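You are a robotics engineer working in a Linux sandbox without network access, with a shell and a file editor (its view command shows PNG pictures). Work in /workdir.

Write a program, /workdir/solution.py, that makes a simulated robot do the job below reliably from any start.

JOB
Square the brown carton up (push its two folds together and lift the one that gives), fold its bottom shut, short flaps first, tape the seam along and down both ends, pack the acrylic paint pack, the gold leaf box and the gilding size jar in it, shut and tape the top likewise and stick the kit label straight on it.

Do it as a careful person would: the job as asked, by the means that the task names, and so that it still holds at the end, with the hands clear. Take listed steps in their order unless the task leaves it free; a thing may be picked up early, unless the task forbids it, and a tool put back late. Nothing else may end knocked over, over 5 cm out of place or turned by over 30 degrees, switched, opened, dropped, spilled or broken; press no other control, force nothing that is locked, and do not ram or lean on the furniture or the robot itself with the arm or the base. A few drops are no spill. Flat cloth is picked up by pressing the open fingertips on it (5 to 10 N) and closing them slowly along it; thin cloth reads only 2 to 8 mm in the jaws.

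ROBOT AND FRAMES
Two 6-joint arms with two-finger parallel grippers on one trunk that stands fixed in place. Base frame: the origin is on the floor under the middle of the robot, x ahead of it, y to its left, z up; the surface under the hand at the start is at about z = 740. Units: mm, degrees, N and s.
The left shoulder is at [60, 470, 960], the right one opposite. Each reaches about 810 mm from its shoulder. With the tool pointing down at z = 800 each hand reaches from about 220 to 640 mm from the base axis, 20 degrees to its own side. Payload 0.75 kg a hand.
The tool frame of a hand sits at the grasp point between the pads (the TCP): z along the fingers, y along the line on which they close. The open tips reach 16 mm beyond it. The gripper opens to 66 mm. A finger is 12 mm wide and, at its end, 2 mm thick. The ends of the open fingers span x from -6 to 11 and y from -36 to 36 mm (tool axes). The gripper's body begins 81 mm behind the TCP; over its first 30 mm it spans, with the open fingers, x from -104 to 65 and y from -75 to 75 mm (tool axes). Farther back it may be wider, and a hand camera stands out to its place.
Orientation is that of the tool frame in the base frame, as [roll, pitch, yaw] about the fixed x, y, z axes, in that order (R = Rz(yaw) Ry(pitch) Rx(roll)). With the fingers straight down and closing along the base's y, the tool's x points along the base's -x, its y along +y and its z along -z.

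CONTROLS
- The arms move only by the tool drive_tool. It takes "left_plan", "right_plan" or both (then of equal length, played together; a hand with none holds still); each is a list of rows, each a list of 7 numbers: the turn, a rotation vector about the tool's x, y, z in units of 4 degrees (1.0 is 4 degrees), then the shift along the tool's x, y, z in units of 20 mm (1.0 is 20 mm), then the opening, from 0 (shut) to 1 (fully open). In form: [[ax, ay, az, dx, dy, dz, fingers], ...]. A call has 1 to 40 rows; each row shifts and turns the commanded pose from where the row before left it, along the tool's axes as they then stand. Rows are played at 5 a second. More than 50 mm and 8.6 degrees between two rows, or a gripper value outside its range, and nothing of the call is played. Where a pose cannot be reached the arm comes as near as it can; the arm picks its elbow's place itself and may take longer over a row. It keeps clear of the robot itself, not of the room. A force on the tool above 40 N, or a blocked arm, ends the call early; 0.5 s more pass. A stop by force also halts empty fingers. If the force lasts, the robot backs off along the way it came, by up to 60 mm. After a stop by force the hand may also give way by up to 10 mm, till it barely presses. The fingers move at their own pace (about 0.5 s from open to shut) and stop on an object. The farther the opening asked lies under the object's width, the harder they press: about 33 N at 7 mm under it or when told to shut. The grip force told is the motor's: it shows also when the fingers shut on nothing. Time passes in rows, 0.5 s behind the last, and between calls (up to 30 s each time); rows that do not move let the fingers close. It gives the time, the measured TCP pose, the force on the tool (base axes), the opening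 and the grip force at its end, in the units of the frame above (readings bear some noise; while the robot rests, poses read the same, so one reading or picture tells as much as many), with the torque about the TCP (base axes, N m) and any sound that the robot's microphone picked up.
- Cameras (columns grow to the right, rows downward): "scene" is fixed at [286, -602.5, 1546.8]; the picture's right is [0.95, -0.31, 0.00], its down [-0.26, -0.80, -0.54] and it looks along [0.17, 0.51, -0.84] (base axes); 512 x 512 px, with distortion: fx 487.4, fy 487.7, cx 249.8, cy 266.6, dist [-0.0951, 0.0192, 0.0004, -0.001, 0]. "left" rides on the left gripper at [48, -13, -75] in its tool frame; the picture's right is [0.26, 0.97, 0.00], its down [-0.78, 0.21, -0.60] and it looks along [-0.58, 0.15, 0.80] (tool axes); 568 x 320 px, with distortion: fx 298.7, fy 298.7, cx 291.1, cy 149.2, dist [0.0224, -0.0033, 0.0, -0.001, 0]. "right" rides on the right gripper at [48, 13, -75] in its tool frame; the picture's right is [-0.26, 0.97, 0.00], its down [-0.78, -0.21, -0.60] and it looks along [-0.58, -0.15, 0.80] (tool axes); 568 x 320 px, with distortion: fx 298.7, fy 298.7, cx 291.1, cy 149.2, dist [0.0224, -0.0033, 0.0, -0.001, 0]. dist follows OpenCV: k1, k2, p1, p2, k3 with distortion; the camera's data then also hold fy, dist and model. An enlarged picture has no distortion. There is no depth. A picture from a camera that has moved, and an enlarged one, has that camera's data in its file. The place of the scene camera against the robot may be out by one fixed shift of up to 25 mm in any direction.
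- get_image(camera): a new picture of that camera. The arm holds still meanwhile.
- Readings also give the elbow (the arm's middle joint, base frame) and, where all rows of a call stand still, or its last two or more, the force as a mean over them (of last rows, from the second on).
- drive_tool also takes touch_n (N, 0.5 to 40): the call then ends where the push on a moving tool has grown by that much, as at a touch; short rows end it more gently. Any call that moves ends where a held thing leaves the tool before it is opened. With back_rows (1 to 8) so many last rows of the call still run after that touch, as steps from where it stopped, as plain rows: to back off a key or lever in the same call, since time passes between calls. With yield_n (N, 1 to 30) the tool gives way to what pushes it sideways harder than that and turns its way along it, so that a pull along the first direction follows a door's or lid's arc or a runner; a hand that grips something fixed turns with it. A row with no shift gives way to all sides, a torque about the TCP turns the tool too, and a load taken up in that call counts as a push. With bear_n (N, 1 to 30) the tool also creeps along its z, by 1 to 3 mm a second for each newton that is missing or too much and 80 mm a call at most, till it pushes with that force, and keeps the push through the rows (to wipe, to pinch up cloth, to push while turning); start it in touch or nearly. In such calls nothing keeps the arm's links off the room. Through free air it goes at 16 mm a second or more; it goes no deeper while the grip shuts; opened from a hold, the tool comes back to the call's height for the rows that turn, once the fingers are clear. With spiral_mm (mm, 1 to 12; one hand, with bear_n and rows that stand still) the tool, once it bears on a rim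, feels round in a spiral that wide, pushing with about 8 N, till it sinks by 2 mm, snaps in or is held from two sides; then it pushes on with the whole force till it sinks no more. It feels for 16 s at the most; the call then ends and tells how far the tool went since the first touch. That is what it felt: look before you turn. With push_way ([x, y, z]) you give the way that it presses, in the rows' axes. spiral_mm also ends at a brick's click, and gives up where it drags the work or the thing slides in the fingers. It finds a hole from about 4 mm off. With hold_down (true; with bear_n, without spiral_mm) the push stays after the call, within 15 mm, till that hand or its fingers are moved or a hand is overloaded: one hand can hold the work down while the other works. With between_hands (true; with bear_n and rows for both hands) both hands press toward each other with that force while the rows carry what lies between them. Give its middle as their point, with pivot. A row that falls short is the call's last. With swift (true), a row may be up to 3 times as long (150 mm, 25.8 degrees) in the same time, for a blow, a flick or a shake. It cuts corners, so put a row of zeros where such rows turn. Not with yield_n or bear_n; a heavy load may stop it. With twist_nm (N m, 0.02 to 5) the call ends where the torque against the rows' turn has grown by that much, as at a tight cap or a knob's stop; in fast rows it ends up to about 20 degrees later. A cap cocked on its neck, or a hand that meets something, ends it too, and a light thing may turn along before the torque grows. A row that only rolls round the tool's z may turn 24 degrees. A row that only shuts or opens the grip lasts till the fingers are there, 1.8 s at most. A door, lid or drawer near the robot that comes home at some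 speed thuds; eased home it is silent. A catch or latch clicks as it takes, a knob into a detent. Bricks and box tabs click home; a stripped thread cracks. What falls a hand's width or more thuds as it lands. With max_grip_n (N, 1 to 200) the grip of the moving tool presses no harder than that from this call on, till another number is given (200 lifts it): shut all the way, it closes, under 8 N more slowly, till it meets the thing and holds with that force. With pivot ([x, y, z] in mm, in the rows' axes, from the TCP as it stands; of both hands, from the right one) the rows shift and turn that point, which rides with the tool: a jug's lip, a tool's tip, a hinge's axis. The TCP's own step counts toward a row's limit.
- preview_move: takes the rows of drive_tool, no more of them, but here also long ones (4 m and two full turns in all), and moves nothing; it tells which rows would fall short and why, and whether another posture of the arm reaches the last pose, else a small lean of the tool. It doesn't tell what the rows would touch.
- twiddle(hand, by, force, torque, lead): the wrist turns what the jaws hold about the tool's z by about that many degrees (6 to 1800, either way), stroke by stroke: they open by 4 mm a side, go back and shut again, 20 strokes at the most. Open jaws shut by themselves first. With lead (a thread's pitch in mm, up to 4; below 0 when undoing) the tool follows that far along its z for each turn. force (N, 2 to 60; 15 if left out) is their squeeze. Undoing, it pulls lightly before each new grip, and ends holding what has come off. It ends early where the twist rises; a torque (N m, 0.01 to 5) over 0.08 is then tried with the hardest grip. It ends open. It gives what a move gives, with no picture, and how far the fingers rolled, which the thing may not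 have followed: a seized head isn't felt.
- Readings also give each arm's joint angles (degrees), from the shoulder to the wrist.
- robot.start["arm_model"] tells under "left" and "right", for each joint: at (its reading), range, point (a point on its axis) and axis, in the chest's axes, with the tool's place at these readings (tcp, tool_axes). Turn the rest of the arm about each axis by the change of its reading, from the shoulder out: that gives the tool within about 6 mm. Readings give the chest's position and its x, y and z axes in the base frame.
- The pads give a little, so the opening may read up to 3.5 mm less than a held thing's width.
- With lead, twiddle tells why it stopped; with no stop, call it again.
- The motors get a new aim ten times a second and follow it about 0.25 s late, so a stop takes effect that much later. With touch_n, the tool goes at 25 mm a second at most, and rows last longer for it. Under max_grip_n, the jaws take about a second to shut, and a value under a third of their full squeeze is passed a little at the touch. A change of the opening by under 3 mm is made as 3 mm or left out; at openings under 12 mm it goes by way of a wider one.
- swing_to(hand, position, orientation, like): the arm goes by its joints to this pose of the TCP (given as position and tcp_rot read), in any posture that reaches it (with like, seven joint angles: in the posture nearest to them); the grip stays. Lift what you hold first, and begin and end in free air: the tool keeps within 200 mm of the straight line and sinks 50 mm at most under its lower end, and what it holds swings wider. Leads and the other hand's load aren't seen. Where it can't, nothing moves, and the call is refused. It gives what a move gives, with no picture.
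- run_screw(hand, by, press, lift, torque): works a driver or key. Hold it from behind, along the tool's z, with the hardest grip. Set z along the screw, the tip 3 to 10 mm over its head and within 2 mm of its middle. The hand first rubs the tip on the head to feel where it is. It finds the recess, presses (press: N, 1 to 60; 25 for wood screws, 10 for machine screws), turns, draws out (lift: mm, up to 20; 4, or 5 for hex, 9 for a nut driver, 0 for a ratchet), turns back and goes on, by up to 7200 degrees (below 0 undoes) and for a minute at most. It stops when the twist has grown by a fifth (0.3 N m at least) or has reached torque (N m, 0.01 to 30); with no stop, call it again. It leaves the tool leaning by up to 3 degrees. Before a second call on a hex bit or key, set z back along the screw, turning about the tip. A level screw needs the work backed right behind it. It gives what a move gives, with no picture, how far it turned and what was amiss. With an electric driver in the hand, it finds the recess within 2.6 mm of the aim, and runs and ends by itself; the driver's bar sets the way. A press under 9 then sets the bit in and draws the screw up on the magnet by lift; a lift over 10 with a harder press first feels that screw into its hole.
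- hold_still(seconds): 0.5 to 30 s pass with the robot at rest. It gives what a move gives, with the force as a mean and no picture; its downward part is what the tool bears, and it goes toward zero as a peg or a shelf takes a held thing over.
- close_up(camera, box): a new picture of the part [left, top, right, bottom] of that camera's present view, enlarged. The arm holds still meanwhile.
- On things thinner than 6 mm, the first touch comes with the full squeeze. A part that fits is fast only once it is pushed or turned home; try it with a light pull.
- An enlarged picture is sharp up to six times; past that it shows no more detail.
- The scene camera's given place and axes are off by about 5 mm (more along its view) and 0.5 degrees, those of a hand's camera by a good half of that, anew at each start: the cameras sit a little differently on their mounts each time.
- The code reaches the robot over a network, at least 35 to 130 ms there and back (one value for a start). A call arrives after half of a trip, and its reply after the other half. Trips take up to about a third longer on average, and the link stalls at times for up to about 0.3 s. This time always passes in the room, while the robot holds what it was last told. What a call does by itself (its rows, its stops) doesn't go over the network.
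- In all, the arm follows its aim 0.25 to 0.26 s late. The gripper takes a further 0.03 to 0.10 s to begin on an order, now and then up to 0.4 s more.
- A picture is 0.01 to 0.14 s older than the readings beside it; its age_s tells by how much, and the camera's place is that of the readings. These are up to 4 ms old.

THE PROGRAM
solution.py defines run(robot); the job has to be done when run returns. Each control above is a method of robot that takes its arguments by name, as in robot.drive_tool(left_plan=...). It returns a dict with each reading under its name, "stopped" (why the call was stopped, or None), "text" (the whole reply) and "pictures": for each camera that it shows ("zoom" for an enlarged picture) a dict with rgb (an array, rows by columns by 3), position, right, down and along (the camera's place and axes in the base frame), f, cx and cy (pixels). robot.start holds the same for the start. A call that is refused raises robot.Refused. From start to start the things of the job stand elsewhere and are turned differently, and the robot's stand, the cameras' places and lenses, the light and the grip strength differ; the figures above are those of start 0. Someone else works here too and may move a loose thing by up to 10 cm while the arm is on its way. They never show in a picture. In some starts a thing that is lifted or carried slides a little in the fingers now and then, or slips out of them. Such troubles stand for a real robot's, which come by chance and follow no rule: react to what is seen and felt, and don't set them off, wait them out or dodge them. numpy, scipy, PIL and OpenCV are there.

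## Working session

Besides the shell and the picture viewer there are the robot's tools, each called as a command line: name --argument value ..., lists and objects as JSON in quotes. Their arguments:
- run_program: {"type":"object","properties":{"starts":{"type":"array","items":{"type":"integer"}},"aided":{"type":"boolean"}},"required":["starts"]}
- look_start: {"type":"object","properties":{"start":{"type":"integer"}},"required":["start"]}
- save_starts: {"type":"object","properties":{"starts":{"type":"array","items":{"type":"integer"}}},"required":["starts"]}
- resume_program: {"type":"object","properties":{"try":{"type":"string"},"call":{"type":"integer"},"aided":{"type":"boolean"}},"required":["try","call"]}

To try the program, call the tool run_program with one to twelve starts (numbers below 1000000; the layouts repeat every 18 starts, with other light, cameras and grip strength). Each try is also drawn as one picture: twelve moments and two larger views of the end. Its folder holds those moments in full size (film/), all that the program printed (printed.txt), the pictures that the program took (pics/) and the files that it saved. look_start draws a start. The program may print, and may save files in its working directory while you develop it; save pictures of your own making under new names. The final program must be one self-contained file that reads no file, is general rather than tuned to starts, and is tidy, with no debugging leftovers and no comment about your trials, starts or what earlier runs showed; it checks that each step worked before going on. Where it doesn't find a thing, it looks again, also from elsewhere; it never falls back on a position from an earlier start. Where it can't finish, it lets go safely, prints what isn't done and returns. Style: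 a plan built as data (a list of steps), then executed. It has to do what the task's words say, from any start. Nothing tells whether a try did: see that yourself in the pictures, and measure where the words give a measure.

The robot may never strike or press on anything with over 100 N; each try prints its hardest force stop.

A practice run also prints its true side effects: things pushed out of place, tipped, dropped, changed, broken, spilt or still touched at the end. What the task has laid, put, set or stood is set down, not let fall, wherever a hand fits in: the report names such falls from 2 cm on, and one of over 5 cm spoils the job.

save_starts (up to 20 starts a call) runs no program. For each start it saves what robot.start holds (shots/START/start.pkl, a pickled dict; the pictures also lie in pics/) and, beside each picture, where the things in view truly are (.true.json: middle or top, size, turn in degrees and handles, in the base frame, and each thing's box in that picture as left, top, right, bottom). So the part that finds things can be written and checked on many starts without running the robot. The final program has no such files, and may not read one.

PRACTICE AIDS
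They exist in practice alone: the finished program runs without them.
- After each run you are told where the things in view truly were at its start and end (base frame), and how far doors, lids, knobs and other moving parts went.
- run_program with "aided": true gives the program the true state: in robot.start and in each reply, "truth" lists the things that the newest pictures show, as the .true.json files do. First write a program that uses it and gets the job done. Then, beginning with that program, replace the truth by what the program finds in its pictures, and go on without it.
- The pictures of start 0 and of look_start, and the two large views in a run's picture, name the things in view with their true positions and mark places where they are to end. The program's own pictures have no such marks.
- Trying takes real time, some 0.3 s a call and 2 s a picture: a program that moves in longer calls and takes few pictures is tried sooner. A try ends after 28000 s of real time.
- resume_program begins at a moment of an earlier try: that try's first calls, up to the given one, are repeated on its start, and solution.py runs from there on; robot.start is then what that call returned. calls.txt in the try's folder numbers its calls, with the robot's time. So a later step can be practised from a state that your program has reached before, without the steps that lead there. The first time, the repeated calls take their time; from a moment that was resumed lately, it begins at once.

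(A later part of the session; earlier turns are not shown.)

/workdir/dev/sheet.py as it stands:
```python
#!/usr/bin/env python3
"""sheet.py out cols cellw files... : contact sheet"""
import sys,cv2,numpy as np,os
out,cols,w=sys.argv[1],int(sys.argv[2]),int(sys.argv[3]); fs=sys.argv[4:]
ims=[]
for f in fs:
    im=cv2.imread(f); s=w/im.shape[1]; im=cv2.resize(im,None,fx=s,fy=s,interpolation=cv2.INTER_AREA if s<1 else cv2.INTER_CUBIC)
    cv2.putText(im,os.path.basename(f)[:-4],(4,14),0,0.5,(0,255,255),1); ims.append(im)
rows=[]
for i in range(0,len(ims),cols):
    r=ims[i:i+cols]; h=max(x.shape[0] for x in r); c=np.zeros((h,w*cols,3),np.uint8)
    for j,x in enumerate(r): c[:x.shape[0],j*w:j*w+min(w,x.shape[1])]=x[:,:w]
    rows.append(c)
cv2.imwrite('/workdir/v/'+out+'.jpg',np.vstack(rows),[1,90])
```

```bash
cd /workdir; sed -n 1,135p src/s3_world.py; sed -n 955,1010p src/s5_steps.py
```

```text
# ---------------------------------------------------------------------------- the things

TABLE = 740.0
LENGTH, WIDTH, CARD, FLAP = 210.0, 150.0, 3.5, 76.0
LONG_HINGE, SHORT_HINGE = 50.5, 47.0            # from the carton's middle
LONG_FLAP, SHORT_FLAP = 204.0, 142.0
FAR, LEFT, NEAR, RIGHT = range(4)               # the walls of a carton that stands
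FLAT, AJAR = 2.0, 7.0                           # angles between the walls of the carton
SPRUNG = 45.0                                   # to which a folded long flap springs back

ROBOT_BOXES = [box_between((-260, -640, 700), (195, 640, 835))] + [
    box_between((-20, y - 80, 835), (140, y + 80, 990)) for y in (-470, 470)]
# Till the table has been looked over: anything low in front, anything tall at the back.
UNSEEN = [box_between((200, -800, 0), (900, 600, 860)), box_between((620, -800, 0), (900, 600, 1100))]

# The label sticks out of the feeder toward its -x.
LABEL_LENGTH, LABEL_WIDTH, LABEL_EDGE, FEEDER_HEIGHT = 114.0, 76.0, -83.0, 75.0
LABEL = Box(shift(), vec(LABEL_LENGTH / 2, LABEL_WIDTH / 2, .2), "white")
FEEDER = [LABEL.moved(shift(LABEL_EDGE + LABEL_LENGTH / 2, 0, FEEDER_HEIGHT)),
          box_between((-59, -60, 0), (59, 60, FEEDER_HEIGHT - .5))]

LEAFLET = [box_between((0, -210, 0), (2, 210, 297), "white").moved(rot_y(27.5)),
           box_between((10, -210, 0), (193, 210, 5))]

# The tape gun's frame: x from the handle to the roller, z along the roll's axle.
GUN_HEIGHT, GUN_WEIGHT, GUN_CENTRE = 29.0, 4.0, vec(5, -10, 0)
ROLL, ROLLER, BLADE = vec(36.5, 10, 0), vec(141, -50, 1), vec(129.5, -23.5, 1)
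ROLL_RADIUS, ROLLER_RADIUS = 52.0, 12.5
GUN = [drum(ROLL, 36, 52, "red"), drum(ROLL, ROLL_RADIUS, 49, "orange"),
       box_between((-151, -27.5, -16), (-25, -8, 16), "red"), box_between((80, -63, -29), (154, -15, 29))]
GUN_BALLS = np.array(
    [(*(ROLL + 28 * vec(cos(a), sin(a), 0)), 31) for a in range(0, 360, 45)]
    + [(x, -18, 0, 20) for x in range(-138, -20, 28)]
    + [(x, y, z, 14) for x, y in ((141, -50), (122, -32), (100, -35)) for z in (-15, 15)], float)
# It can also stand on its roll and the end of its handle; the roll's lower half is then in the shade.
ON_EDGE = shift(z=ROLL_RADIUS - GUN_HEIGHT) @ rot_y(-21) @ rot_x(-90) @ shift(*-ROLL)
GUN_ON_EDGE = [box.moved(ON_EDGE) for box in GUN] + [box_between((-52, -25, -GUN_HEIGHT), (52, 25, 23))]


@dataclass
class Thing:
    """A rigid thing. It has no pose till it is found, nor while it is held or packed."""
    name: str
    shape: list
    grain: float = 9.0          # steps in which to search for it
    turns: float = 180.0        # how far from its usual heading it can look different
    height: float = 0.0         # of its frame over the table
    pose: np.ndarray = None
    close_fit = False           # whether the jaws only just go round it

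    @property
    def spread(self):
        return vec(15, 15, 10 if self.turns else 0)

    def boxes(self):
        return [] if self.pose is None else [box.moved(self.pose) for box in self.shape]

    def at(self, pose):
        return replace(self, pose=pose)

    def varied(self, values):
        return self.at(shift(*values[:2]) @ self.pose @ rot_z(values[2]))

    def rivals(self):
        """Other shapes that the thing may have where it is."""
        return []

    def postures(self):
        """The ways in which it may rest on the table."""
        return [self if self.pose is not None else self.at(shift(z=TABLE + self.height))]


class Gun(Thing):
    @property
    def on_edge(self):
        return self.shape is not GUN

    close_fit = on_edge

    def postures(self):
        """Once it has been seen, it may have fallen any way round, and onto its edge."""
        if self.pose is None:
            return super().postures()
        return [replace(self, shape=shape, turns=180) for shape in (GUN, GUN_ON_EDGE)]


@dataclass
class Item(Thing):
    """A thing to pack; its frame is at the middle of its foot, x along its length."""
    across: float = 0.0         # how far from the carton's seam it goes, toward the near wall
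    slot: np.ndarray = None     # its pose in the carton, once it is packed
    close_fit = True

    @classmethod
    def sized(cls, name, size, colour, across, is_round=False):
        box = Box(shift(z=size[2] / 2), vec(*size) / 2, colour, is_round)
        return cls(name, [box], turns=0 if is_round else 90, across=across)

    @property
    def size(self):
        return 2 * self.shape[0].half

    @property
    def slots(self):
        """Its poses in the left and the right half of the carton."""
        return [shift(along, self.across, CARD / 2 - SHORT_HINGE) @ rot_z(90) for along in (41, -41)]

    def postures(self):
        """Once it has been seen, one with flat sides may also have tipped over a long edge."""
        box = self.shape[0]
        if self.pose is None or box.is_round:
            return super().postures()
        half = box.half[[0, 2, 1]]
        return [self, replace(self, shape=[Box(shift(z=half[2]), half, box.colour)])]

    def settle_in(self, carton, pose):
        """Count the item as packed, in the slot that is nearest to that pose."""
        spot = origin(invert(carton.pose) @ pose)
        self.pose, self.slot = None, min(self.slots, key=lambda slot: np.linalg.norm(origin(slot) - spot))

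    def box(self, pose=None):
        return self.shape[0].moved(self.pose if pose is None else pose)


@dataclass
class Carton:
    """The pose is at the carton's middle, x along the long walls and z along the folds.

    flaps[0] are the flaps at the +z end and flaps[1] the others, each angle counted inward from
    its wall's plane. Of a carton that stands, z points up and x to the left; of one that lies,
    y points up.
    """
    pose: np.ndarray
    shear: float = 90.0
    flaps: np.ndarray = field(default_factory=lambda: np.zeros((2, 4)))
    job.approach(steady)
    job.play("press", steady)
    finish = corrected(1)
    job.play("finish", finish)
    job.play("leave", finish)
    job.put_back()
    job.play("leave", steady)


def toppling_move(job, home):
    """Take a gun that stands on its edge by the roll, and set it down near its place, leaning far over."""
    gun, foot = job.scene.gun, shift(0, -26, -GUN_HEIGHT)
    require(gun.on_edge, "the tape gun has fallen over")
    room, leaning = job.scene.room(gun), foot @ rot_x(50) @ invert(foot)
    spots = [shift(x, y) @ home @ shift(ROLL[0], 80) @ rot_z(turn)
             for y, x, turn in itertools.product((0, -60, 60, -120, 120), (0, -40, 40), (0, -30))]

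    def option(dip, turn):
        grip = shift(-28, -1.5, 62 - GUN_HEIGHT) @ aim(0, dip, turn)
        held = invert(grip) @ ON_EDGE
        grasp = Grasp(job.right, grip, 54, 1.0, HARDEST,
                      Load(place_balls(held, GUN_BALLS), GUN_WEIGHT, place(held, GUN_CENTRE)))
        put = best_of(put_track(grasp, spot @ leaning, room, slide=105) for spot in spots)
        return Move((pick_track(grasp, [gun.pose], room), put), grasp=grasp)

    return best_of(itertools.starmap(option, itertools.product((90, 70, 110, 50, 130), (0, 180))))


def return_gun(job):
    """A gun that has slipped out of the hand is laid flat and taken back to its place."""
    gun, home = job.scene.gun, job.homes.get(job.scene.gun.name)
    if home is None:
        return
    job.eyes.find(gun)
    if gun.on_edge:
        pose = job.transfer(gun, lambda: toppling_move(job, home), "lay the tape gun flat")
        gun.pose = shift(*place(pose, (-ROLL[0], 0, 40))[:2], TABLE + GUN_HEIGHT) @ rot_z(heading(pose) - 21)
        gun.shape, job.homes[gun.name] = GUN, home
        job.eyes.find(gun)
        require(not gun.on_edge, "the tape gun has not come to lie flat")
    take_gun(job, (55, 44, 70, 85, 100))
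    job.put_back()


def tow_to_sealing(job):
    """While spread flaps bar the carton's ends, it is drawn along by its long flaps."""
    carton, mover = job.scene.carton, lift_move
    if carton.flaps[0, [LEFT, RIGHT]].min() < -12:
        carton, mover = carton.with_flaps((NEAR, FAR), -8), tow_move
    relocate(job, mover, [carton.moved_to(*p) for p in sealing_places(job.scene)], sealing_move,
             "shut and tape the carton")


# ---------------------------------------------------------------------------- the items

ITEM_GRIP, ITEM_BITE = 10.0, 14.0       # squeeze, and how far the fingertips reach down the sides
```

```bash
cd /workdir; cat src/s4_2eyes.py
```

```text
# ---------------------------------------------------------------------------- looking

TABLE_LOW, TABLE_HIGH = vec(220, -720), vec(900, 480)       # where things may lie
LOOKOUTS = (((400, 80), (420, 280), (460, -470), (600, -200)),
            ((540, 180), (320, 200), (350, -600), (400, -250)),
            ((420, -60), (540, 380), (560, -580), (620, -20)))
LOOKS = np.array([aim(toward, dip, roll) for toward in range(0, 360, 30)
                  for dip in (42, 56, 70, 84) for roll in range(0, 360, 45)])
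RESTS = [vec(inward, lean, elbow, 0, 75, 0) for inward in (10, -25, -60, -85)
         for lean, elbow in ((-35, 125), (-15, 95), (-50, 150))]
JOINT_ERROR, HAND_CAMERA_ERROR, SCENE_CAMERA_ERROR = (
    vec(1, 1, 1, 2.5, 2.5, 2.5), vec(2, 2, 3, .3, .3, .3), vec(14, 14, 14, .5, .5, .5))
SLIGHT = 400.0      # area by which a shape may disagree with the pictures
SLIPPAGE = vec(8, 2, 8, 4, 10, 4)       # how far a thing may shift and turn about the pads' middle


def extent(thing):
    """The middle of the thing, and how far it reaches from there."""
    corners = np.vstack([box.dots(1e3) for box in thing.boxes()])
    middle = (corners.min(0) + corners.max(0)) / 2
    return middle, np.linalg.norm(corners - middle, axis=1).max()


def offset_between(first, second):
    """How far apart two estimates of a thing are, at the most."""
    corners = np.vstack([box.dots(1e3) for box in first.boxes()])
    return np.linalg.norm(place(second.pose @ invert(first.pose), corners) - corners, axis=1).max()


class Sighting(NamedTuple):
    thing: object
    fit: Fit

    def tell(self, thing, roughly=False):
        """If the sighting is good enough, let the thing be as it was seen."""
        good = self.fit.sure or (roughly and self.fit.share > SURE and self.fit.matched > 4)
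        if good:
            vars(thing).update(vars(self.thing))
        return good


def best_sighting(sightings):
    return max(sightings, key=lambda sighting: sighting.fit.score, default=None)


class Eyes:
    """Finds the things with the cameras, moving the arms to see or to let see."""

    def __init__(self, rig, scene):
        self.rig, self.scene = rig, scene
        shots = rig.robot.start["pictures"]
        self.fixed = Camera("scene", None, shots["scene"])
        self.hands = {arm: Camera(arm.name, arm, shots[arm.name]) for arm in rig.arms}
        self.wide = Picture(self.fixed, shots["scene"], self.body())

    def body(self):
        return np.vstack([arm.body(Load()) for arm in self.rig.arms])

    def snap(self, camera):
        shot = self.rig.call("get_image", camera=camera.name)["pictures"][camera.name]
        return Picture(camera, shot, self.body())

    def zoom(self, point, radius):
        """The fixed camera's picture of what lies round the point."""
        local = place(invert(self.wide.pose), point)
        limit = len(self.wide.shown)
        half = np.clip(self.wide.lens[0, 0] * radius / local[2], limit / 10, limit / 2)
        spot = self.wide.pixels(local).clip(half, limit - half)
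        reply = self.rig.call("close_up", camera="scene", box=np.r_[spot - half, spot + half].round().tolist())
        return Picture(self.fixed, reply["pictures"]["zoom"], self.body())

    def glance(self, point, radius):
        """Pictures from those cameras that see the point as the arms stand."""
        def sees(arm):
            local = place(invert(arm.pose @ self.hands[arm].mount), point)
            return local[2] < 550 and np.hypot(*local[:2]) < .7 * local[2] + radius

        return [self.zoom(point, radius + 100)] + [
            self.snap(camera) for arm, camera in self.hands.items() if sees(arm)]

    def viewpoints(self, arm, point, distances):
        """Joint angles, clear of everything, with which the hand's camera looks at the point."""
        poses = np.vstack([shift(*point) @ LOOKS @ back(distance) for distance in distances])
        joints = arm.solve(poses @ invert(self.hands[arm].mount))[0]
        joints = joints[((joints > JOINT_LOW + 10) & (joints < JOINT_HIGH - 10)).all(1)
                        & (joints[:, 2] > 30) & (np.abs(joints[:, 3]) < 100) & (joints[:, 4] > 20)]
        return self.clear(arm, joints)

    def clear(self, arm, joints):
        balls = arm.balls(joints, 1.0)
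        return joints[(self.scene.room().gaps(balls, strict=True) > 35)
                      & (ball_gaps(balls, self.rig.other(arm).body()) > 50)]

    def take_place(self, arm, choices, point, radius):
        """Go to the nearest of the joint angles that leave the fixed camera its view."""
        eye = origin(self.wide.pose)
        rays = point + radius * np.vstack([NOWHERE, np.eye(3), -np.eye(3)[:2]]) - eye
        balls = arm.balls(choices, 1.0)
        aside = np.linalg.norm(np.cross(balls[..., None, :3] - eye, unit(rays)), axis=-1)
        blocked = (aside < balls[..., 3:] + 10).any(1).mean(1)
        costs = sweep(choices - arm.joints) + 1200 * blocked
        for joints in choices[np.argsort(costs)[:4]]:
            with suppress(NoWay):
                return self.rig.travel(arm, joints, self.scene.room(), 1.0)
        raise NoWay(f"the {arm.name} arm cannot get to a place to look from")

    def rest(self, arm, point, radius=150):
        self.take_place(arm, self.clear(arm, np.array(RESTS)), point, radius)

    def face(self, arm, point, radius):
        """A picture of what lies round the point from that hand; none if it cannot get there."""
        choices = self.viewpoints(arm, point, np.maximum(vec(1.7, 2.2, 2.7) * radius, 250))
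        if not len(choices):
            self.rest(arm, point, radius)
            return []
        self.take_place(arm, choices, point, radius)
        return [self.snap(self.hands[arm])]

    def inspect(self, arm, point, outward):
        """Close pictures of the point from several places, all as nearly `outward` of it as can be."""
        choices = self.viewpoints(arm, point, (220, 270, 330))
        eyes = origin(arm.hand(choices) @ self.hands[arm].mount)
        ranked = choices[np.argsort(-unit(eyes - point) @ outward)]
        for group in np.array_split(ranked[:30], 3):
            with suppress(NoWay):
                self.take_place(arm, group, point, 0)
                yield self.snap(self.hands[arm])

    def watchers(self, y):
        """The free arms that can look at that part of the table."""
        return [arm for arm in self.rig.arms if arm.is_free and arm.side * y > -300]

    def views(self, point, radius):
        pictures = [picture for arm in self.watchers(point[1]) for picture in self.face(arm, point, radius)]
        return pictures + [self.zoom(point, radius + 100)]

    def surroundings(self, thing):
        return [self.scene.table] + ROBOT_BOXES + self.scene.boxes(thing)

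    def is_apart(self, thing):
        """Whether the thing's middle lies outside of all other things."""
        return gaps(as_balls(origin(thing.boxes()[0].pose)[None]), self.scene.boxes(thing)) > 10

    def refine(self, thing, pictures):
        """The nearest match. For a close fit, the fixed camera gets some slack, so that the hands' decide."""
        def sketch(values):
            self.fixed.error = error + np.r_[values[-2:], np.zeros(4)]
            return thing.varied(values[:-2]).boxes()

        error, slack = self.fixed.error, vec(6, 6) * thing.close_fit
        result = fit(pictures, sketch, np.r_[thing.spread, slack], (16, 9, 5, 3), self.surroundings(thing))
        self.fixed.error, seen = error, thing.varied(result.values[:-2])
        return Sighting(seen, result._replace(matched=0) if thing.close_fit and not self.is_apart(seen) else result)

    def locate(self, thing, pictures, low=TABLE_LOW, high=TABLE_HIGH):
        """Matches for the thing between two corners on the table."""
        motions = search(pictures, thing.boxes(), self.surroundings(thing), low, high,
                         thing.turns, thing.grain)
        sightings = [self.refine(thing.at(motion @ thing.pose), pictures) for motion in motions]
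        return [sighting for sighting in sightings if self.is_apart(sighting.thing)]

    def near_by(self, thing, pictures):
        """The best match for the thing in the shape it is believed to have."""
        spot, best = origin(thing.boxes()[0].pose)[:2], self.refine(thing, pictures)
        if best.fit.share < .8:
            best = best_sighting([best] + self.locate(thing, pictures, spot - 150, spot + 150))
        return best if best.fit.share > .88 else self.refine(best.thing, pictures)

    def reshape(self, best, pictures):
        """Try other shapes for as long as they account for more of what the pictures show."""
        middle, radius = extent(best.thing)
        seen = Silhouette(pictures, middle, radius + 90, *self.surroundings(best.thing))

        def misfit(thing):
            return seen.misfit(thing.boxes())

        while best.thing.rivals() and misfit(best.thing) > SLIGHT:
            best = self.refine(best.thing, pictures)
            rival = max((self.refine(shape, pictures) for shape in sorted(best.thing.rivals(), key=misfit)[:10]),
                        key=lambda sighting: sighting.fit.share - misfit(sighting.thing) / 5e3)
            if misfit(rival.thing) > .8 * misfit(best.thing) - SLIGHT / 2:
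                break
            best = rival
        return best

    def sight(self, postures, pictures):
        """The best match for a thing in the first of the postures or, while that is poor, in the others."""
        sightings = []
        for guess in postures:
            sighting = self.near_by(guess, pictures)
            if not sightings or sighting.fit.share > SURE:
                sightings.append(self.reshape(sighting, pictures))
            if best_sighting(sightings).fit.share > (.9 if guess.close_fit else PLAIN):
                break
        return best_sighting(sightings)

    def find(self, thing, all_round=False):
        """Bring what is believed about the thing up to date, by a glance if that will do."""
        sighting = self.sight([thing], self.glance(*extent(thing)))
        if all_round or not sighting.fit.plain:
            guess = sighting.thing if sighting.fit.sure else thing
            sighting = self.sight(guess.postures(), self.views(*extent(guess)))
        if not sighting.tell(thing):
            self.discover([thing])

    def update(self, thing):
        """Correct what is believed about the thing by what shows as the arms stand."""
        self.near_by(thing, self.glance(*extent(thing))).tell(thing)

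    def in_hand(self, thing, arm, grip):
        """The thing's pose as the cameras show it in the hand, which took it with the pose `grip`."""
        def held(values):
            return thing.at(arm.pose @ back(PADS) @ nudge(values) @ invert(grip @ back(PADS)))

        result = fit(self.glance(*extent(held(np.zeros(6)))), lambda values: held(values).boxes(),
                     SLIPPAGE, (25, 16, 9, 5, 3, 3), BACKDROP)
        return Sighting(held(result.values), result)

    def confirm(self, thing, tolerance, leniency):
        """Whether the thing is where it is believed to be, by what shows as the arms stand. For a close
        fit, even a single edge is worth heeding."""
        sighting = self.refine(thing, self.glance(*extent(thing)))
        near = offset_between(thing, sighting.thing) < tolerance + leniency + sighting.fit.doubt
        sighting.tell(thing, roughly=thing.close_fit)
        hidden = sighting.fit.shown < min(12, 4 + 3 * sighting.fit.matched + leniency)
        return hidden or (near and sighting.fit.share > SURE - .09 * leniency)

    def discover(self, things, pictures=()):
        """Search the whole table for the things, from ever more places."""
        missing, pictures = list(things), list(pictures)
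        for spots in LOOKOUTS:
            for x, y in spots:
                arm = self.rig.left if y > -100 else self.rig.right
                if arm.is_free:
                    pictures += self.face(arm, vec(x, y, TABLE), 160)
            pictures.append(self.snap(self.fixed))
            for thing in list(missing):
                best = best_sighting(sighting for posture in thing.postures()
                                     for sighting in self.locate(posture, pictures))
                if best and (self.sight([best.thing], pictures).tell(thing)
                             or self.sight([best.thing], self.views(*extent(best.thing))).tell(thing)):
                    missing = [other for other in missing if other is not thing]
            if not missing:
                return pictures
        raise Trouble("cannot find the " + " and the ".join(thing.name for thing in missing))

    def table_edges(self, pictures):
        """How near and how far to the left the table shows."""
        xs, ys = np.arange(150, 900, 5.0), np.arange(-900, 650, 5.0)
        grid = np.stack(np.meshgrid(xs, ys, [TABLE], indexing="ij"), -1)[:, :, 0]
        shows = np.any([picture.shares("table", grid) > .6 for picture in pictures], 0)
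        return xs[shows.sum(1) > 40].min(), ys[shows.sum(0) > 20].max()

    def calibration_views(self, arm, point, count=10):
        """Pictures of what lies at the point from postures that differ much."""
        self.rest(self.rig.other(arm), point)
        choices, chosen = self.viewpoints(arm, point, (300, 350, 400, 470)), [arm.joints]
        for _ in range(min(count, len(choices))):
            apart = np.linalg.norm((choices[:, None] - chosen) * vec(2, 2, 1.5, 1, 1, .6), axis=-1)
            chosen.append(choices[apart.min(1).argmax()])
        chosen, pictures = chosen[1:], []
        while chosen:
            joints = chosen.pop(np.argmin(sweep(np.array(chosen) - arm.joints)))
            with suppress(NoWay):
                self.rig.travel(arm, joints, self.scene.room(), 1.0)
                pictures.append(self.snap(self.hands[arm]))
        return pictures

    def calibrate(self, carton, pictures):
        """Find the errors of joints and cameras with which all pictures show one flat carton."""
        def sketch(values):
            rows = values[12:].reshape(5, 6).copy()
            self.fixed.error = rows[0]
            for i, (arm, camera) in enumerate(self.hands.items()):
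                arm.offsets, camera.error = rows[1 + i], rows[3 + i]
            return carton.varied(values[:12]).boxes()

        spread = np.r_[2 * carton.spread, SCENE_CAMERA_ERROR, JOINT_ERROR, JOINT_ERROR,
                       HAND_CAMERA_ERROR, HAND_CAMERA_ERROR]
        result = fit(pictures, sketch, spread, (55, 40, 25, 14, 8, 5, 3, 3), self.surroundings(carton))
        sketch(result.values)
        for arm in self.rig.arms:
            arm.start_afresh()
        return carton.varied(result.values[:12])

    def spot_flat_carton(self):
        """Roughly where the flat carton lies; the cameras need not agree yet."""
        guess = Carton.lying(shift(z=TABLE), FLAT)
        for x, y in ((430, -130), (450, -280), (450, 20)):
            pictures = self.views(vec(x, y, TABLE), 190)
            best = best_sighting(s for picture in pictures for s in self.locate(guess, [picture]))
            if best and best.fit.sure:
                return best.thing
        raise Trouble("cannot find the flat carton")

    def survey(self):
        """Calibrate arms and cameras on the flat carton, then find everything else."""
        scene, arms = self.scene, self.rig.arms
        for arm in arms:
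            self.rig.swing(arm, arm.joints)
        carton = self.spot_flat_carton()
        middle = origin(carton.pose)
        pictures = [picture for arm in arms for picture in self.calibration_views(arm, middle)]
        self.rest(self.rig.right, middle)
        pictures.append(self.zoom(middle, 230))
        carton = self.calibrate(carton, pictures)
        scene.near_edge, _ = self.table_edges(pictures)
        scene.carton = self.calibrate(carton, pictures)
        require(self.refine(scene.carton, pictures).fit.share > .8, "the pictures of the flat carton do not agree")
        paint, box, jar = scene.items
        things = [scene.feeder, scene.gun, scene.leaflet, paint, jar, box]
        scene.near_edge, scene.left_edge = self.table_edges(pictures + self.discover(things, pictures[::3]))
        scene.unseen = []
```

```bash
cd /workdir; P=runs/122_start4039/pics; python dev/sheet.py a 4 450 $P/354_zoom.png $P/355_left.png $P/356_right.png $P/358_right.png $P/359_zoom.png $P/361_left.png $P/363_left.png $P/365_right.png $P/367_right.png $P/368_scene.png $P/370_right.png $P/371_zoom.png $P/377_right.png $P/379_right.png $P/382_right.png $P/383_zoom.png
```

```text
(no output)
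```

View /workdir/v/a.jpg

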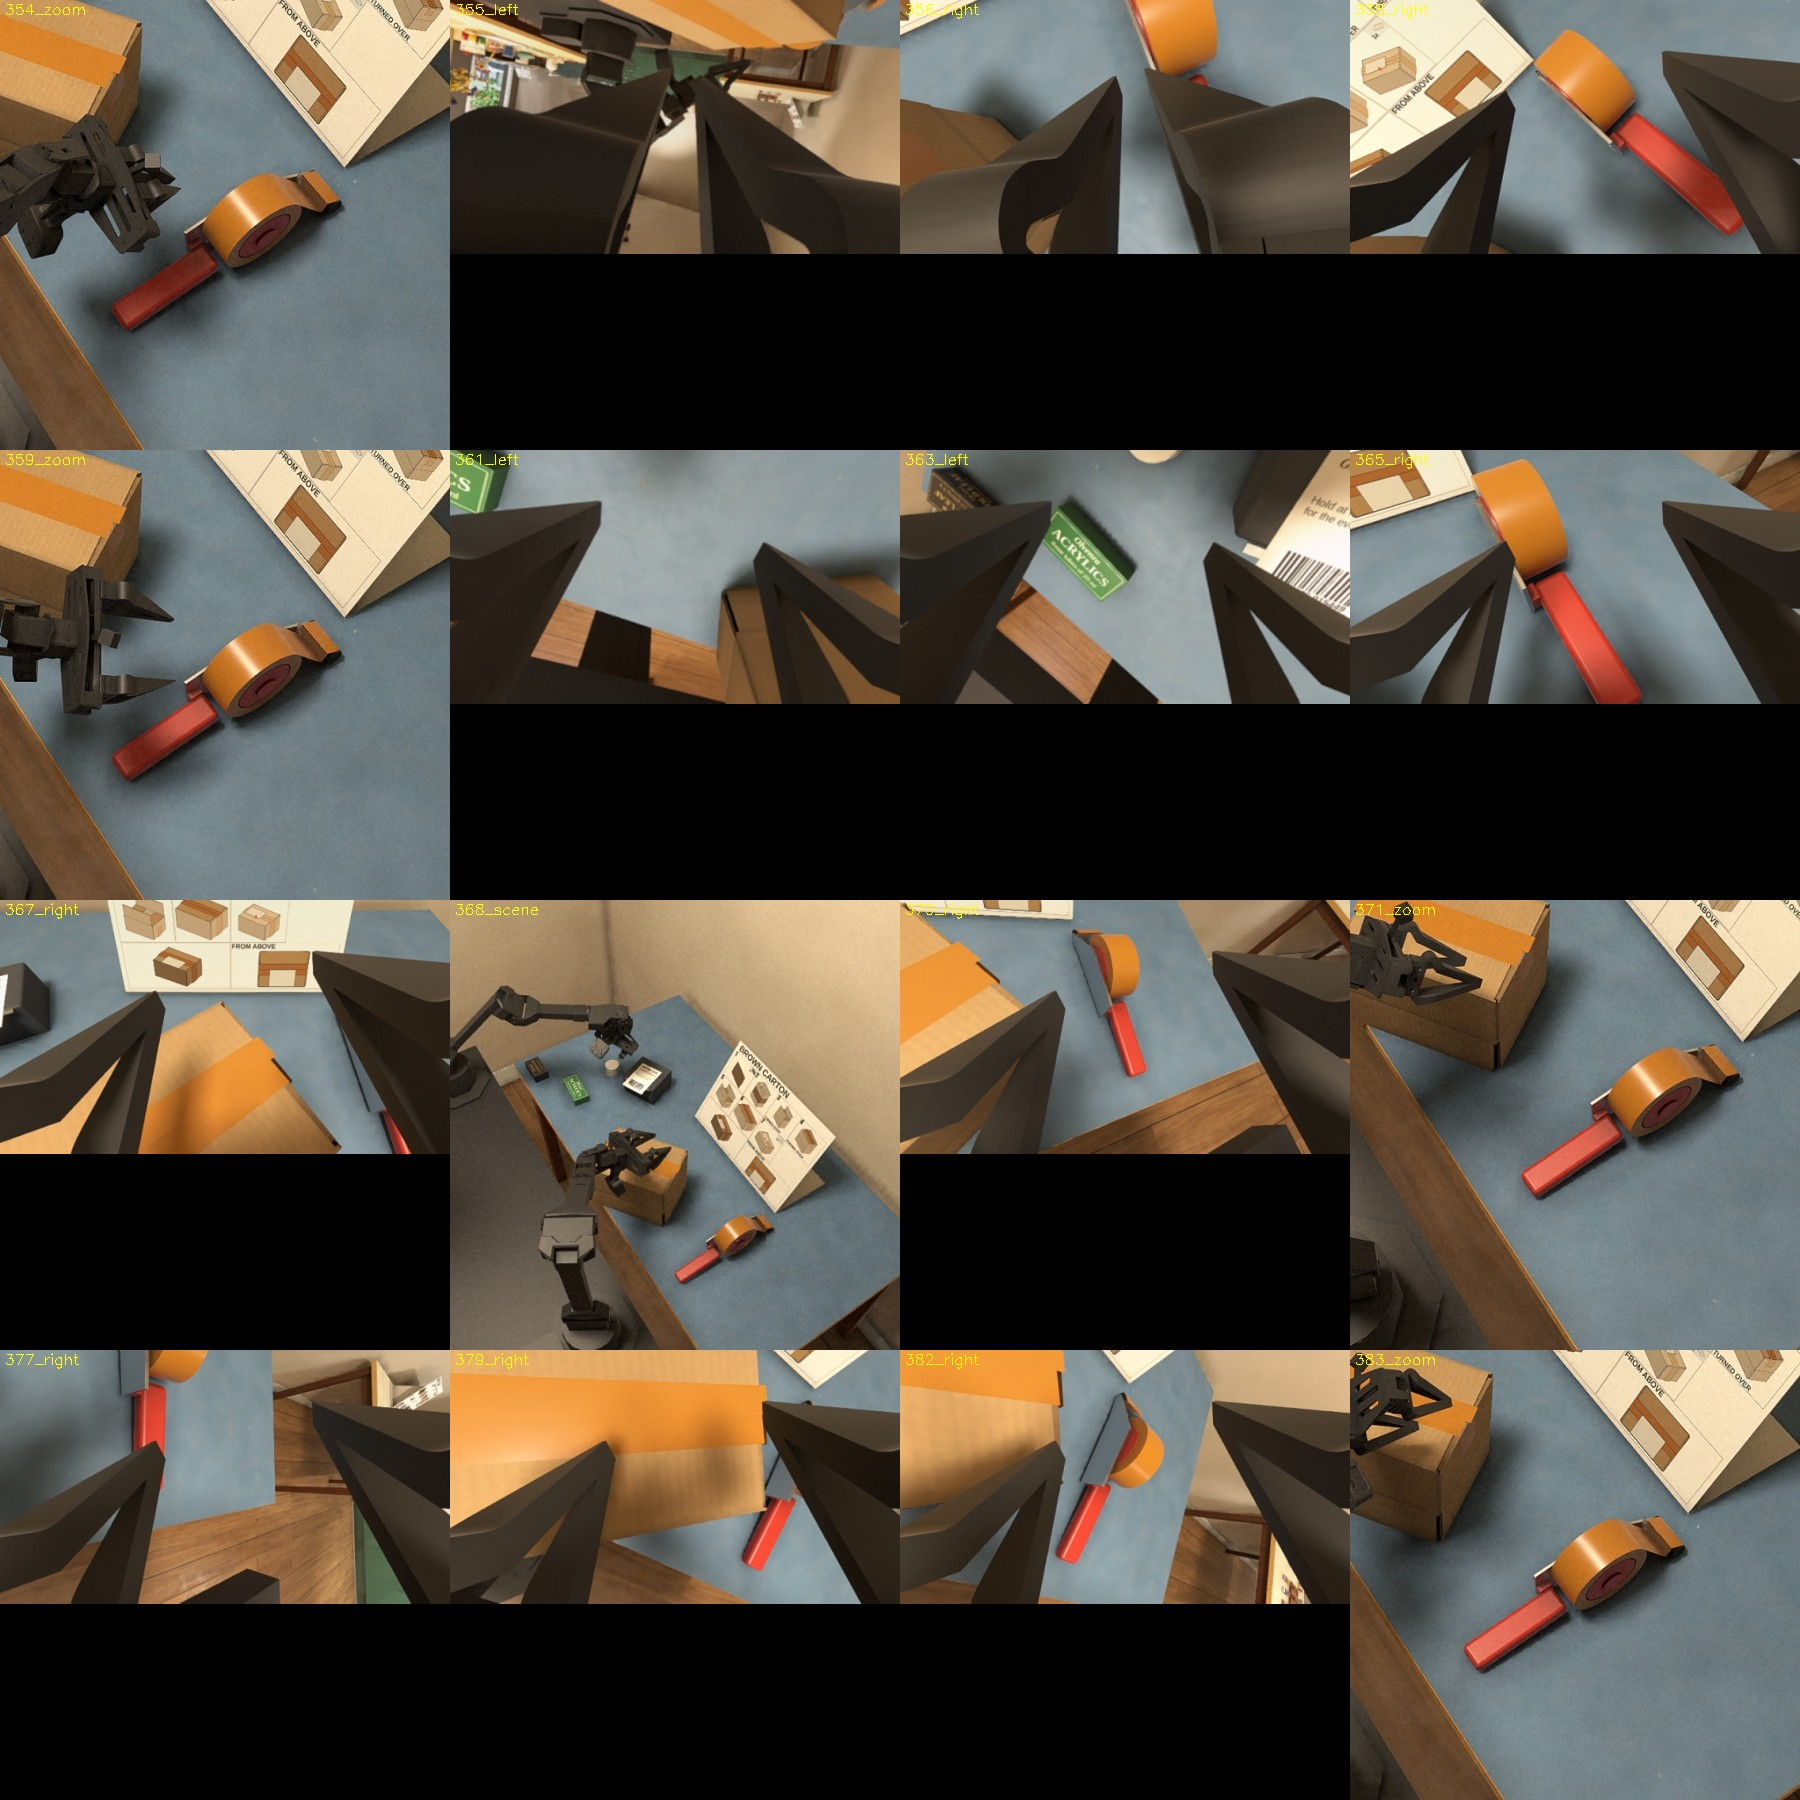

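```bash
cd /workdir; cat src/s4_1pic.py
```

```text
# ---------------------------------------------------------------------------- pictures

# Ranges of warmth (red over blue), greenness and lightness: logarithms, less the table's.
COLOURS = {"table": ((-1, .2), (-.11, .11), (-1.1, .35)),
           "shade": ((-1, .3), (-.11, .11), (-2, -.9)),     # on the table, or a dark face that mirrors it
           "card": ((.66, 4), (-.15, .7), (-1.7, 2)),
           "green": ((-1, .8), (.11, 2), (-3, 2)),
           "glossy": ((-1, 4), (-2, 2), (-5, 4)),
           "pale": ((-1, .72), (-.12, .12), (-.6, 3)),
           "white": ((-1, .56), (-.12, .12), (-.1, 3)),
           "red": ((.4, 4), (-2, -.2), (-3, 2)),
           "orange": ((1.2, 4), (-.2, 2), (-3, 2))}
COLOUR_BLUR = np.float32((.12, .06, .2))
TONES = np.array([(1, 0, -1), (-.5, 1, -.5), (0, 1, 0)], np.float32)


def tones_of(rgb):
    """Warmth, greenness and lightness; a red that is cut off is estimated from green and blue."""
    logs = np.log(cv2.GaussianBlur(rgb.astype(np.float32), (0, 0), .8) + 6)
    red, green, blue = np.moveaxis(logs, -1, 0)
    red[:] = np.where(rgb[..., 0] < 250, red, np.maximum(red, green + .6 * (green - blue)))
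    return logs @ TONES.T


class Camera:
    def __init__(self, name, arm, shot):
        self.name, self.arm = name, arm
        self.error = np.zeros(6)        # shift and turn from where it is said to be
        self.mount = np.eye(4) if arm is None else invert(arm.hand(arm.read)) @ said_pose(shot)
        tones = tones_of(shot["rgb"]).reshape(-1, 3)
        lit = tones[tones[:, 2] > np.percentile(tones[:, 2], 30)]
        self.table_tone = np.median(lit[lit[:, 0] < np.percentile(lit[:, 0], 3) + .15], 0)


def said_pose(shot):
    pose = shift(*shot["position"])
    axes = np.transpose([shot["right"], shot["down"], shot["along"]])
    pose[:3, :3] = Rotation.from_matrix(axes).as_matrix()
    return pose


class Picture:
    """A picture without distortion, in which the robot's own body counts as hidden."""

    def __init__(self, camera, shot, body):
        self.camera, self.said = camera, said_pose(shot)
        self.read = camera.arm.read.copy() if camera.arm else None
        self.lens = np.array([(shot["f"], 0, shot["cx"]),
                              (0, shot.get("fy", shot["f"]), shot["cy"]), (0, 0, 1)])
        straighten = partial(cv2.undistort, cameraMatrix=self.lens,
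                             distCoeffs=vec(*shot.get("dist", [0] * 5)))
        self.tones = tones_of(straighten(shot["rgb"])) - camera.table_tone
        self.masks = {}
        shown = np.ones(self.tones.shape[:2], np.uint8)
        for x, y, z, radius in place_balls(invert(self.pose), body):
            if z > radius + 15:
                size = shot["f"] * (radius + 4 + z / 60) * math.hypot(x, y, z) / z ** 2
                cv2.circle(shown, self.pixels(vec(x, y, z)).round().astype(int), int(size), 0, -1)
        unlike_robot = ("table", "card", "green") + ("white",) * bool(camera.arm)
        coloured, gaudy = (sum(self.mask(colour) / 255 for colour in colours)
                           for colours in (unlike_robot, ("red", "orange")))
        shown |= (coloured > .5) & (self.tones[..., 2] > -.8) | (gaudy > .9)
        shown = cv2.morphologyEx(shown, cv2.MORPH_CLOSE, np.ones((5, 5), np.uint8))
        shown &= straighten(np.full_like(shown, 255)) // 255
        self.shown = 255 * cv2.erode(shown, np.ones((5, 5), np.uint8), borderValue=0)

    @property
    def pose(self):
        arm = self.camera.arm
        said = arm.hand(self.read + arm.offsets) @ self.camera.mount if arm else self.said
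        return said @ nudge(self.camera.error)

    def pixels(self, points):
        """Where points, given in the camera's frame, show."""
        return (points / np.maximum(points[..., 2:], 1)) @ self.lens[:2].T

    def mask(self, colour):
        """For each pixel, from 0 to 255, how surely it has that colour."""
        if colour not in self.masks:
            low, high = np.float32(COLOURS[colour]).T
            within = np.minimum(self.tones - low, high - self.tones) / COLOUR_BLUR
            most = 255
            if colour not in ("table", "shade"):
                most -= np.maximum(self.mask("table"), self.mask("shade") // 2)
            self.masks[colour] = np.rint(np.clip(.5 + within.min(-1), 0, 1) * most).astype(np.uint8)
        return self.masks[colour]

    def sample(self, layer, points):
        """Values of a layer at rows of points, given in the camera's frame; a mask's are from 0 to 1."""
        values = cv2.remap(layer, self.pixels(points).astype(np.float32), None, cv2.INTER_LINEAR)
        return values / np.float32(255) if layer.dtype == np.uint8 else values

    def values(self, layer, points):
        """A layer's value at each of the points; NaN where it is hidden."""
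        rows = place(invert(self.pose), points.reshape(-1, 3)).reshape(len(points), -1, 3)
        shown = (self.sample(self.shown, rows) > .9) & (rows[..., 2] > 20)
        return np.where(shown, self.sample(layer, rows), np.nan).reshape(points.shape[:-1])

    def shares(self, colour, points):
        return self.values(self.mask(colour), points)

    def warmth(self, points):
        return self.values(self.tones[..., 0].copy(), points)

    def find_edges(self, colour, points, normals, reach):
        """Along each normal: how far away the colour ends, if it ends there, and if that shows."""
        def line(offsets):
            return points[:, None] + offsets[..., None] * normals[:, None]

        steps, window = np.linspace(-reach, reach, 41), np.linspace(-4, 4, 17)
        pixel = points[:, 2:] / self.lens[0, 0]
        shown = self.sample(self.shown, line(steps))
        sure = self.sample(self.mask(colour), line(steps))
        offsets = steps[(np.cumsum((sure - .5) * shown, 1) - np.abs(steps) / reach).argmax(1)]
        for _ in range(2):
            near = line(offsets[:, None] + pixel * window)
            tones = self.sample(self.tones, near) * (1, 1.5, .3)
            outer = tones[:, -3:].mean(1)
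            step = tones[:, :3].mean(1) - outer
            mix = np.einsum("nij,nj->ni", tones - outer[:, None], step / (step ** 2).sum(1)[:, None].clip(1e-3))
            offsets = offsets + (mix.clip(0, 1).mean(1) - .5) * 8.5 * pixel[:, 0]
        sure = self.sample(self.mask(colour), near)
        found = (sure[:, :4].mean(1) - sure[:, -4:].mean(1) > .4) & (self.sample(self.shown, near).min(1) > .9)
        return offsets, found, shown[:, 20] > .9


# ---------------------------------------------------------------------------- outlines

SURE, PLAIN = .62, .76      # share of an outline that must match, and that leaves no need to look on
ENDLESS_TABLE = box_between((-5e3, -5e3, TABLE - 20), (5e3, 5e3, TABLE), "table")
# The surround for a thing whose colours stand out against any background.
BACKDROP = [Box(shift(*side * axis), np.full(3, 15e3), "table") for axis in np.eye(3) for side in (2e4, -2e4)]


def stretched(box):
    """The matrix that stretches the unit box to this one."""
    return box.pose * np.r_[box.half, 1]


@cache
def unit_prism(is_round):
    """Face normals, and first and last points of the edges, of the unit box or cylinder."""
    sides = 24 if is_round else 4
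    angles = np.arange(sides) * 360 / sides
    ring = np.c_[cos(angles), sin(angles), np.zeros(sides)]
    corners = place(rot_z(180 / sides), ring) / cos(180 / sides)
    following = np.roll(corners, 1, 0)
    return (np.vstack([ring, Z, -Z]), np.vstack([corners + Z, corners - Z, corners - Z]),
            np.vstack([following + Z, following - Z, corners + Z]))


def first_hits(boxes, eye, points):
    """For the rays from the eye through the points: the box met first (or -1), and how far on."""
    depths = []
    for box in boxes:
        faces, inward = unit_prism(box.is_round)[0], invert(stretched(box))
        start = place(inward, eye)
        rates = (place(inward, points) - start) @ faces.T + 1e-12
        crossings = (1 - faces @ start) / rates
        enter = np.where(rates < 0, crossings, -np.inf).max(1)
        leave = np.where(rates > 0, crossings, np.inf).min(1)
        depths.append(np.where((enter < leave) & (enter > 0), enter, np.inf))
    return np.where(np.isfinite(np.min(depths, 0)), np.argmin(depths, 0), -1), np.min(depths, 0)


class Outline(NamedTuple):
    """Spots at which a colour ends, each fixed on one of the boxes."""
    owners: np.ndarray
    spots: np.ndarray
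    normals: np.ndarray
    colours: np.ndarray

    def on(self, boxes):
        frames = np.array([stretched(box) for box in boxes])[self.owners]
        return np.einsum("nij,nj->ni", frames[:, :3, :3], self.spots) + origin(frames)

    def only(self, keep):
        return Outline(*(column[keep] for column in self))


def outline_of(boxes, eye, width, others, spacing=8):
    """The outline as seen from the eye, where the colour and its surround are `width` wide.

    Only the table among the other boxes counts as a surround, and no other colour may lie behind.
    """
    columns = []
    for index, box in enumerate(boxes):
        _, firsts, lasts = unit_prism(box.is_round)
        runs = (lasts - firsts) * box.half
        counts = np.round(np.linalg.norm(runs, axis=1) / spacing + .4 * box.is_round).astype(int)
        edges = np.repeat(np.arange(len(runs)), counts)
        shares = (np.arange(len(edges)) - (np.cumsum(counts) - counts)[edges] + .5) / counts[edges]
        spots = firsts[edges] + shares[:, None] * (lasts - firsts)[edges]
        points = place(stretched(box), spots)
        normals = unit(np.cross(runs[edges] @ box.pose[:3, :3].T, points - eye))
        normals *= np.sign(((points - origin(box.pose)) * normals).sum(1))[:, None]
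        columns.append((np.full(len(edges), index), spots, normals, np.full(len(edges), box.colour)))
    outline = Outline(*map(np.concatenate, zip(*columns)))
    outline = outline.only(outline.colours != "")
    colours = np.array([box.colour for box in boxes + others] + [""])
    for offset in (.3, -.5, width / 2, width, -width / 2):
        hits, depths = first_hits(boxes + others, eye, outline.on(boxes) + offset * outline.normals)
        own, same = (hits >= 0) & (hits < len(boxes)), colours[hits] == outline.colours
        surround = (colours[hits] == "table") | own & ~same & (depths > .97)
        outline = outline.only(own & same if offset < 0 else surround)
    behind, _ = first_hits(others, eye, outline.on(boxes) - width / 2 * outline.normals)
    return outline.only(np.isin(colours[len(boxes):][behind], ("", "table")))


class Fit(NamedTuple):
    values: np.ndarray
    matched: int        # spots of the outline that were found where they should be
    shown: int          # spots that were in view
    doubt: float        # of the first two values

    @property
    def share(self):
        return (self.matched + 2) / (self.shown + 4)

    @property
    def score(self):
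        return 2 * self.matched - self.shown

    @property
    def sure(self):
        return self.share > SURE and self.doubt < 2.2

    @property
    def plain(self):
        return self.share > PLAIN and self.doubt < 1.3


def fit(pictures, sketch, spread, reaches, others):
    """Values for which the boxes of `sketch(values)` match their outlines in the pictures.

    `spread` says how far each value may be expected to lie from zero.
    """
    free, values = np.flatnonzero(spread), np.zeros(len(spread))
    for reach in reaches:
        trials = []
        for change in [*np.eye(len(spread))[free] * .1, 0]:
            trials.append((sketch(values + change), [invert(picture.pose) for picture in pictures]))
        boxes = trials[-1][0]
        slopes, offsets, shown = [np.zeros((0, len(free)))], [[]], 0
        for i, picture in enumerate(pictures):
            outline = outline_of(boxes, origin(picture.pose), max(reach, 4), others)
            for colour in set(outline.colours):
                own = outline.only(outline.colours == colour)
                points = np.array([place(views[i], own.on(varied)) for varied, views in trials])
                normals = own.normals @ picture.pose[:3, :3]
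                offset, found, visible = picture.find_edges(colour, points[-1], normals, reach)
                slopes.append(((points[:-1] - points[-1]) * normals).sum(-1).T[found] * 10)
                offsets.append(offset[found])
                shown += visible.sum()
        slopes, offsets = np.vstack(slopes), np.concatenate(offsets)
        step, misses = np.zeros(len(free)), offsets
        for scale in np.geomspace(reach, max(reach / 4, 1), 8):
            weights = 1 / (1 + (misses / scale) ** 2) ** 2 / max(reach, 3) ** 2
            doubts = np.linalg.inv((slopes.T * weights) @ slopes + np.diag(spread[free] ** -2.0))
            step = doubts @ ((slopes.T * weights) @ offsets - values[free] / spread[free] ** 2)
            misses = offsets - slopes @ step
        values[free] += step
    return Fit(values, int((np.abs(misses) < 3).sum()), int(shown),
               math.sqrt(np.linalg.norm(doubts[:2, :2], 2)))


class Silhouette:
    """Where pictures show card or bare table round a point, in front of nothing but the table."""
    STEP = 6.0

    def __init__(self, pictures, point, radius, table, *others):
        xs, ys = (np.arange(8 - half, half - 8, self.STEP) for half in table.half[:2])
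        self.grid = place(table.pose, np.stack(np.meshgrid(xs, ys, table.half[2]), -1)[:, :, 0])
        self.views = []
        for picture in pictures:
            eye = origin(picture.pose)
            card, bare = (picture.shares(colour, self.grid) > .8 for colour in ("card", "table"))
            near = np.linalg.norm(np.cross(unit(self.grid - eye), point - eye), axis=-1) < radius
            counts = (card | bare) & near
            counts[counts] = first_hits([table, *others], eye, self.grid[counts])[0] == 0
            self.views.append((eye, counts, card[counts]))

    def misfit(self, boxes):
        """The area, in square mm, in which boxes of card disagree with it; slivers do not count."""
        area = 0
        for eye, counts, card in self.views:
            wrong = np.zeros(counts.shape, np.uint8)
            wrong[counts] = (first_hits(boxes, eye, self.grid[counts])[0] >= 0) != card
            area += cv2.erode(wrong, np.ones((3, 3), np.uint8)).sum() * self.STEP ** 2
        return area


def search(pictures, boxes, others, low, high, turns, grain, count=4):
    """The likeliest motions along the table that bring the boxes onto their outlines.

    The first box's middle is tried between `low` and `high`, turned by up to `turns` either way.
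    """
    pivot = origin(boxes[0].pose)
    spots = np.stack(np.meshgrid(*(np.arange(a, b + 1, grain) for a, b in zip(low, high)), pivot[2:]), -1)
    spots = spots.reshape(-1, 3)
    spots = spots[gaps(as_balls(spots[:, None]), [box for box in others if box.colour != "table"]) > 12]
    patches = spots[:, None] + grain * np.array([NOWHERE, X, -X, Y, -Y])
    shares = np.array([picture.shares(boxes[0].colour, patches) for picture in pictures])
    visible = np.isfinite(shares).any(-1)
    likely = ((shares > .5).sum(-1) > 1).sum(0) > visible.sum(0) * .5
    spots, visible = spots[likely], visible[:, likely]
    if not len(spots):
        return []
    radius = max(np.linalg.norm(box.dots(1e3)[:, :2] - pivot[:2], axis=1).max() for box in boxes)
    angles = np.linspace(-turns, turns, 1 + 2 * math.ceil(math.radians(turns) * radius / grain))
    cells, scores = np.unique(spots // 150, axis=0, return_inverse=True)[1], np.zeros((len(angles), len(spots)))
    for (i, angle), cell in itertools.product(enumerate(angles), set(cells)):
        group = spots[cells == cell]
        turned = [box.moved(shift(*group.mean(0)) @ rot_z(angle) @ shift(*-pivot)) for box in boxes]
        contrasts = [np.zeros((len(group), 0))]
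        for picture in itertools.compress(pictures, visible[:, cells == cell].any(1)):
            outline = outline_of(turned, origin(picture.pose), 2 * grain, [ENDLESS_TABLE], 2 * grain)
            for colour in set(outline.colours):
                own = outline.only(outline.colours == colour)
                points = own.on(turned) + (group - group.mean(0))[:, None]
                contrasts.append(picture.shares(colour, points - grain * own.normals)
                                 - picture.shares(colour, points + grain * own.normals))
        contrasts = np.hstack(contrasts)
        scores[i, cells == cell] = np.nansum(contrasts, 1) / (np.isfinite(contrasts).sum(1) + 15)
    motions = []
    while len(motions) < count and scores.max() > .15:
        i, j = np.unravel_index(scores.argmax(), scores.shape)
        motions.append(shift(*spots[j]) @ rot_z(angles[i]) @ shift(*-pivot))
        scores[np.ix_(np.abs(angles - angles[i]) < 25, np.linalg.norm(spots - spots[j], axis=1) < 3 * grain)] = 0
    return motions
```

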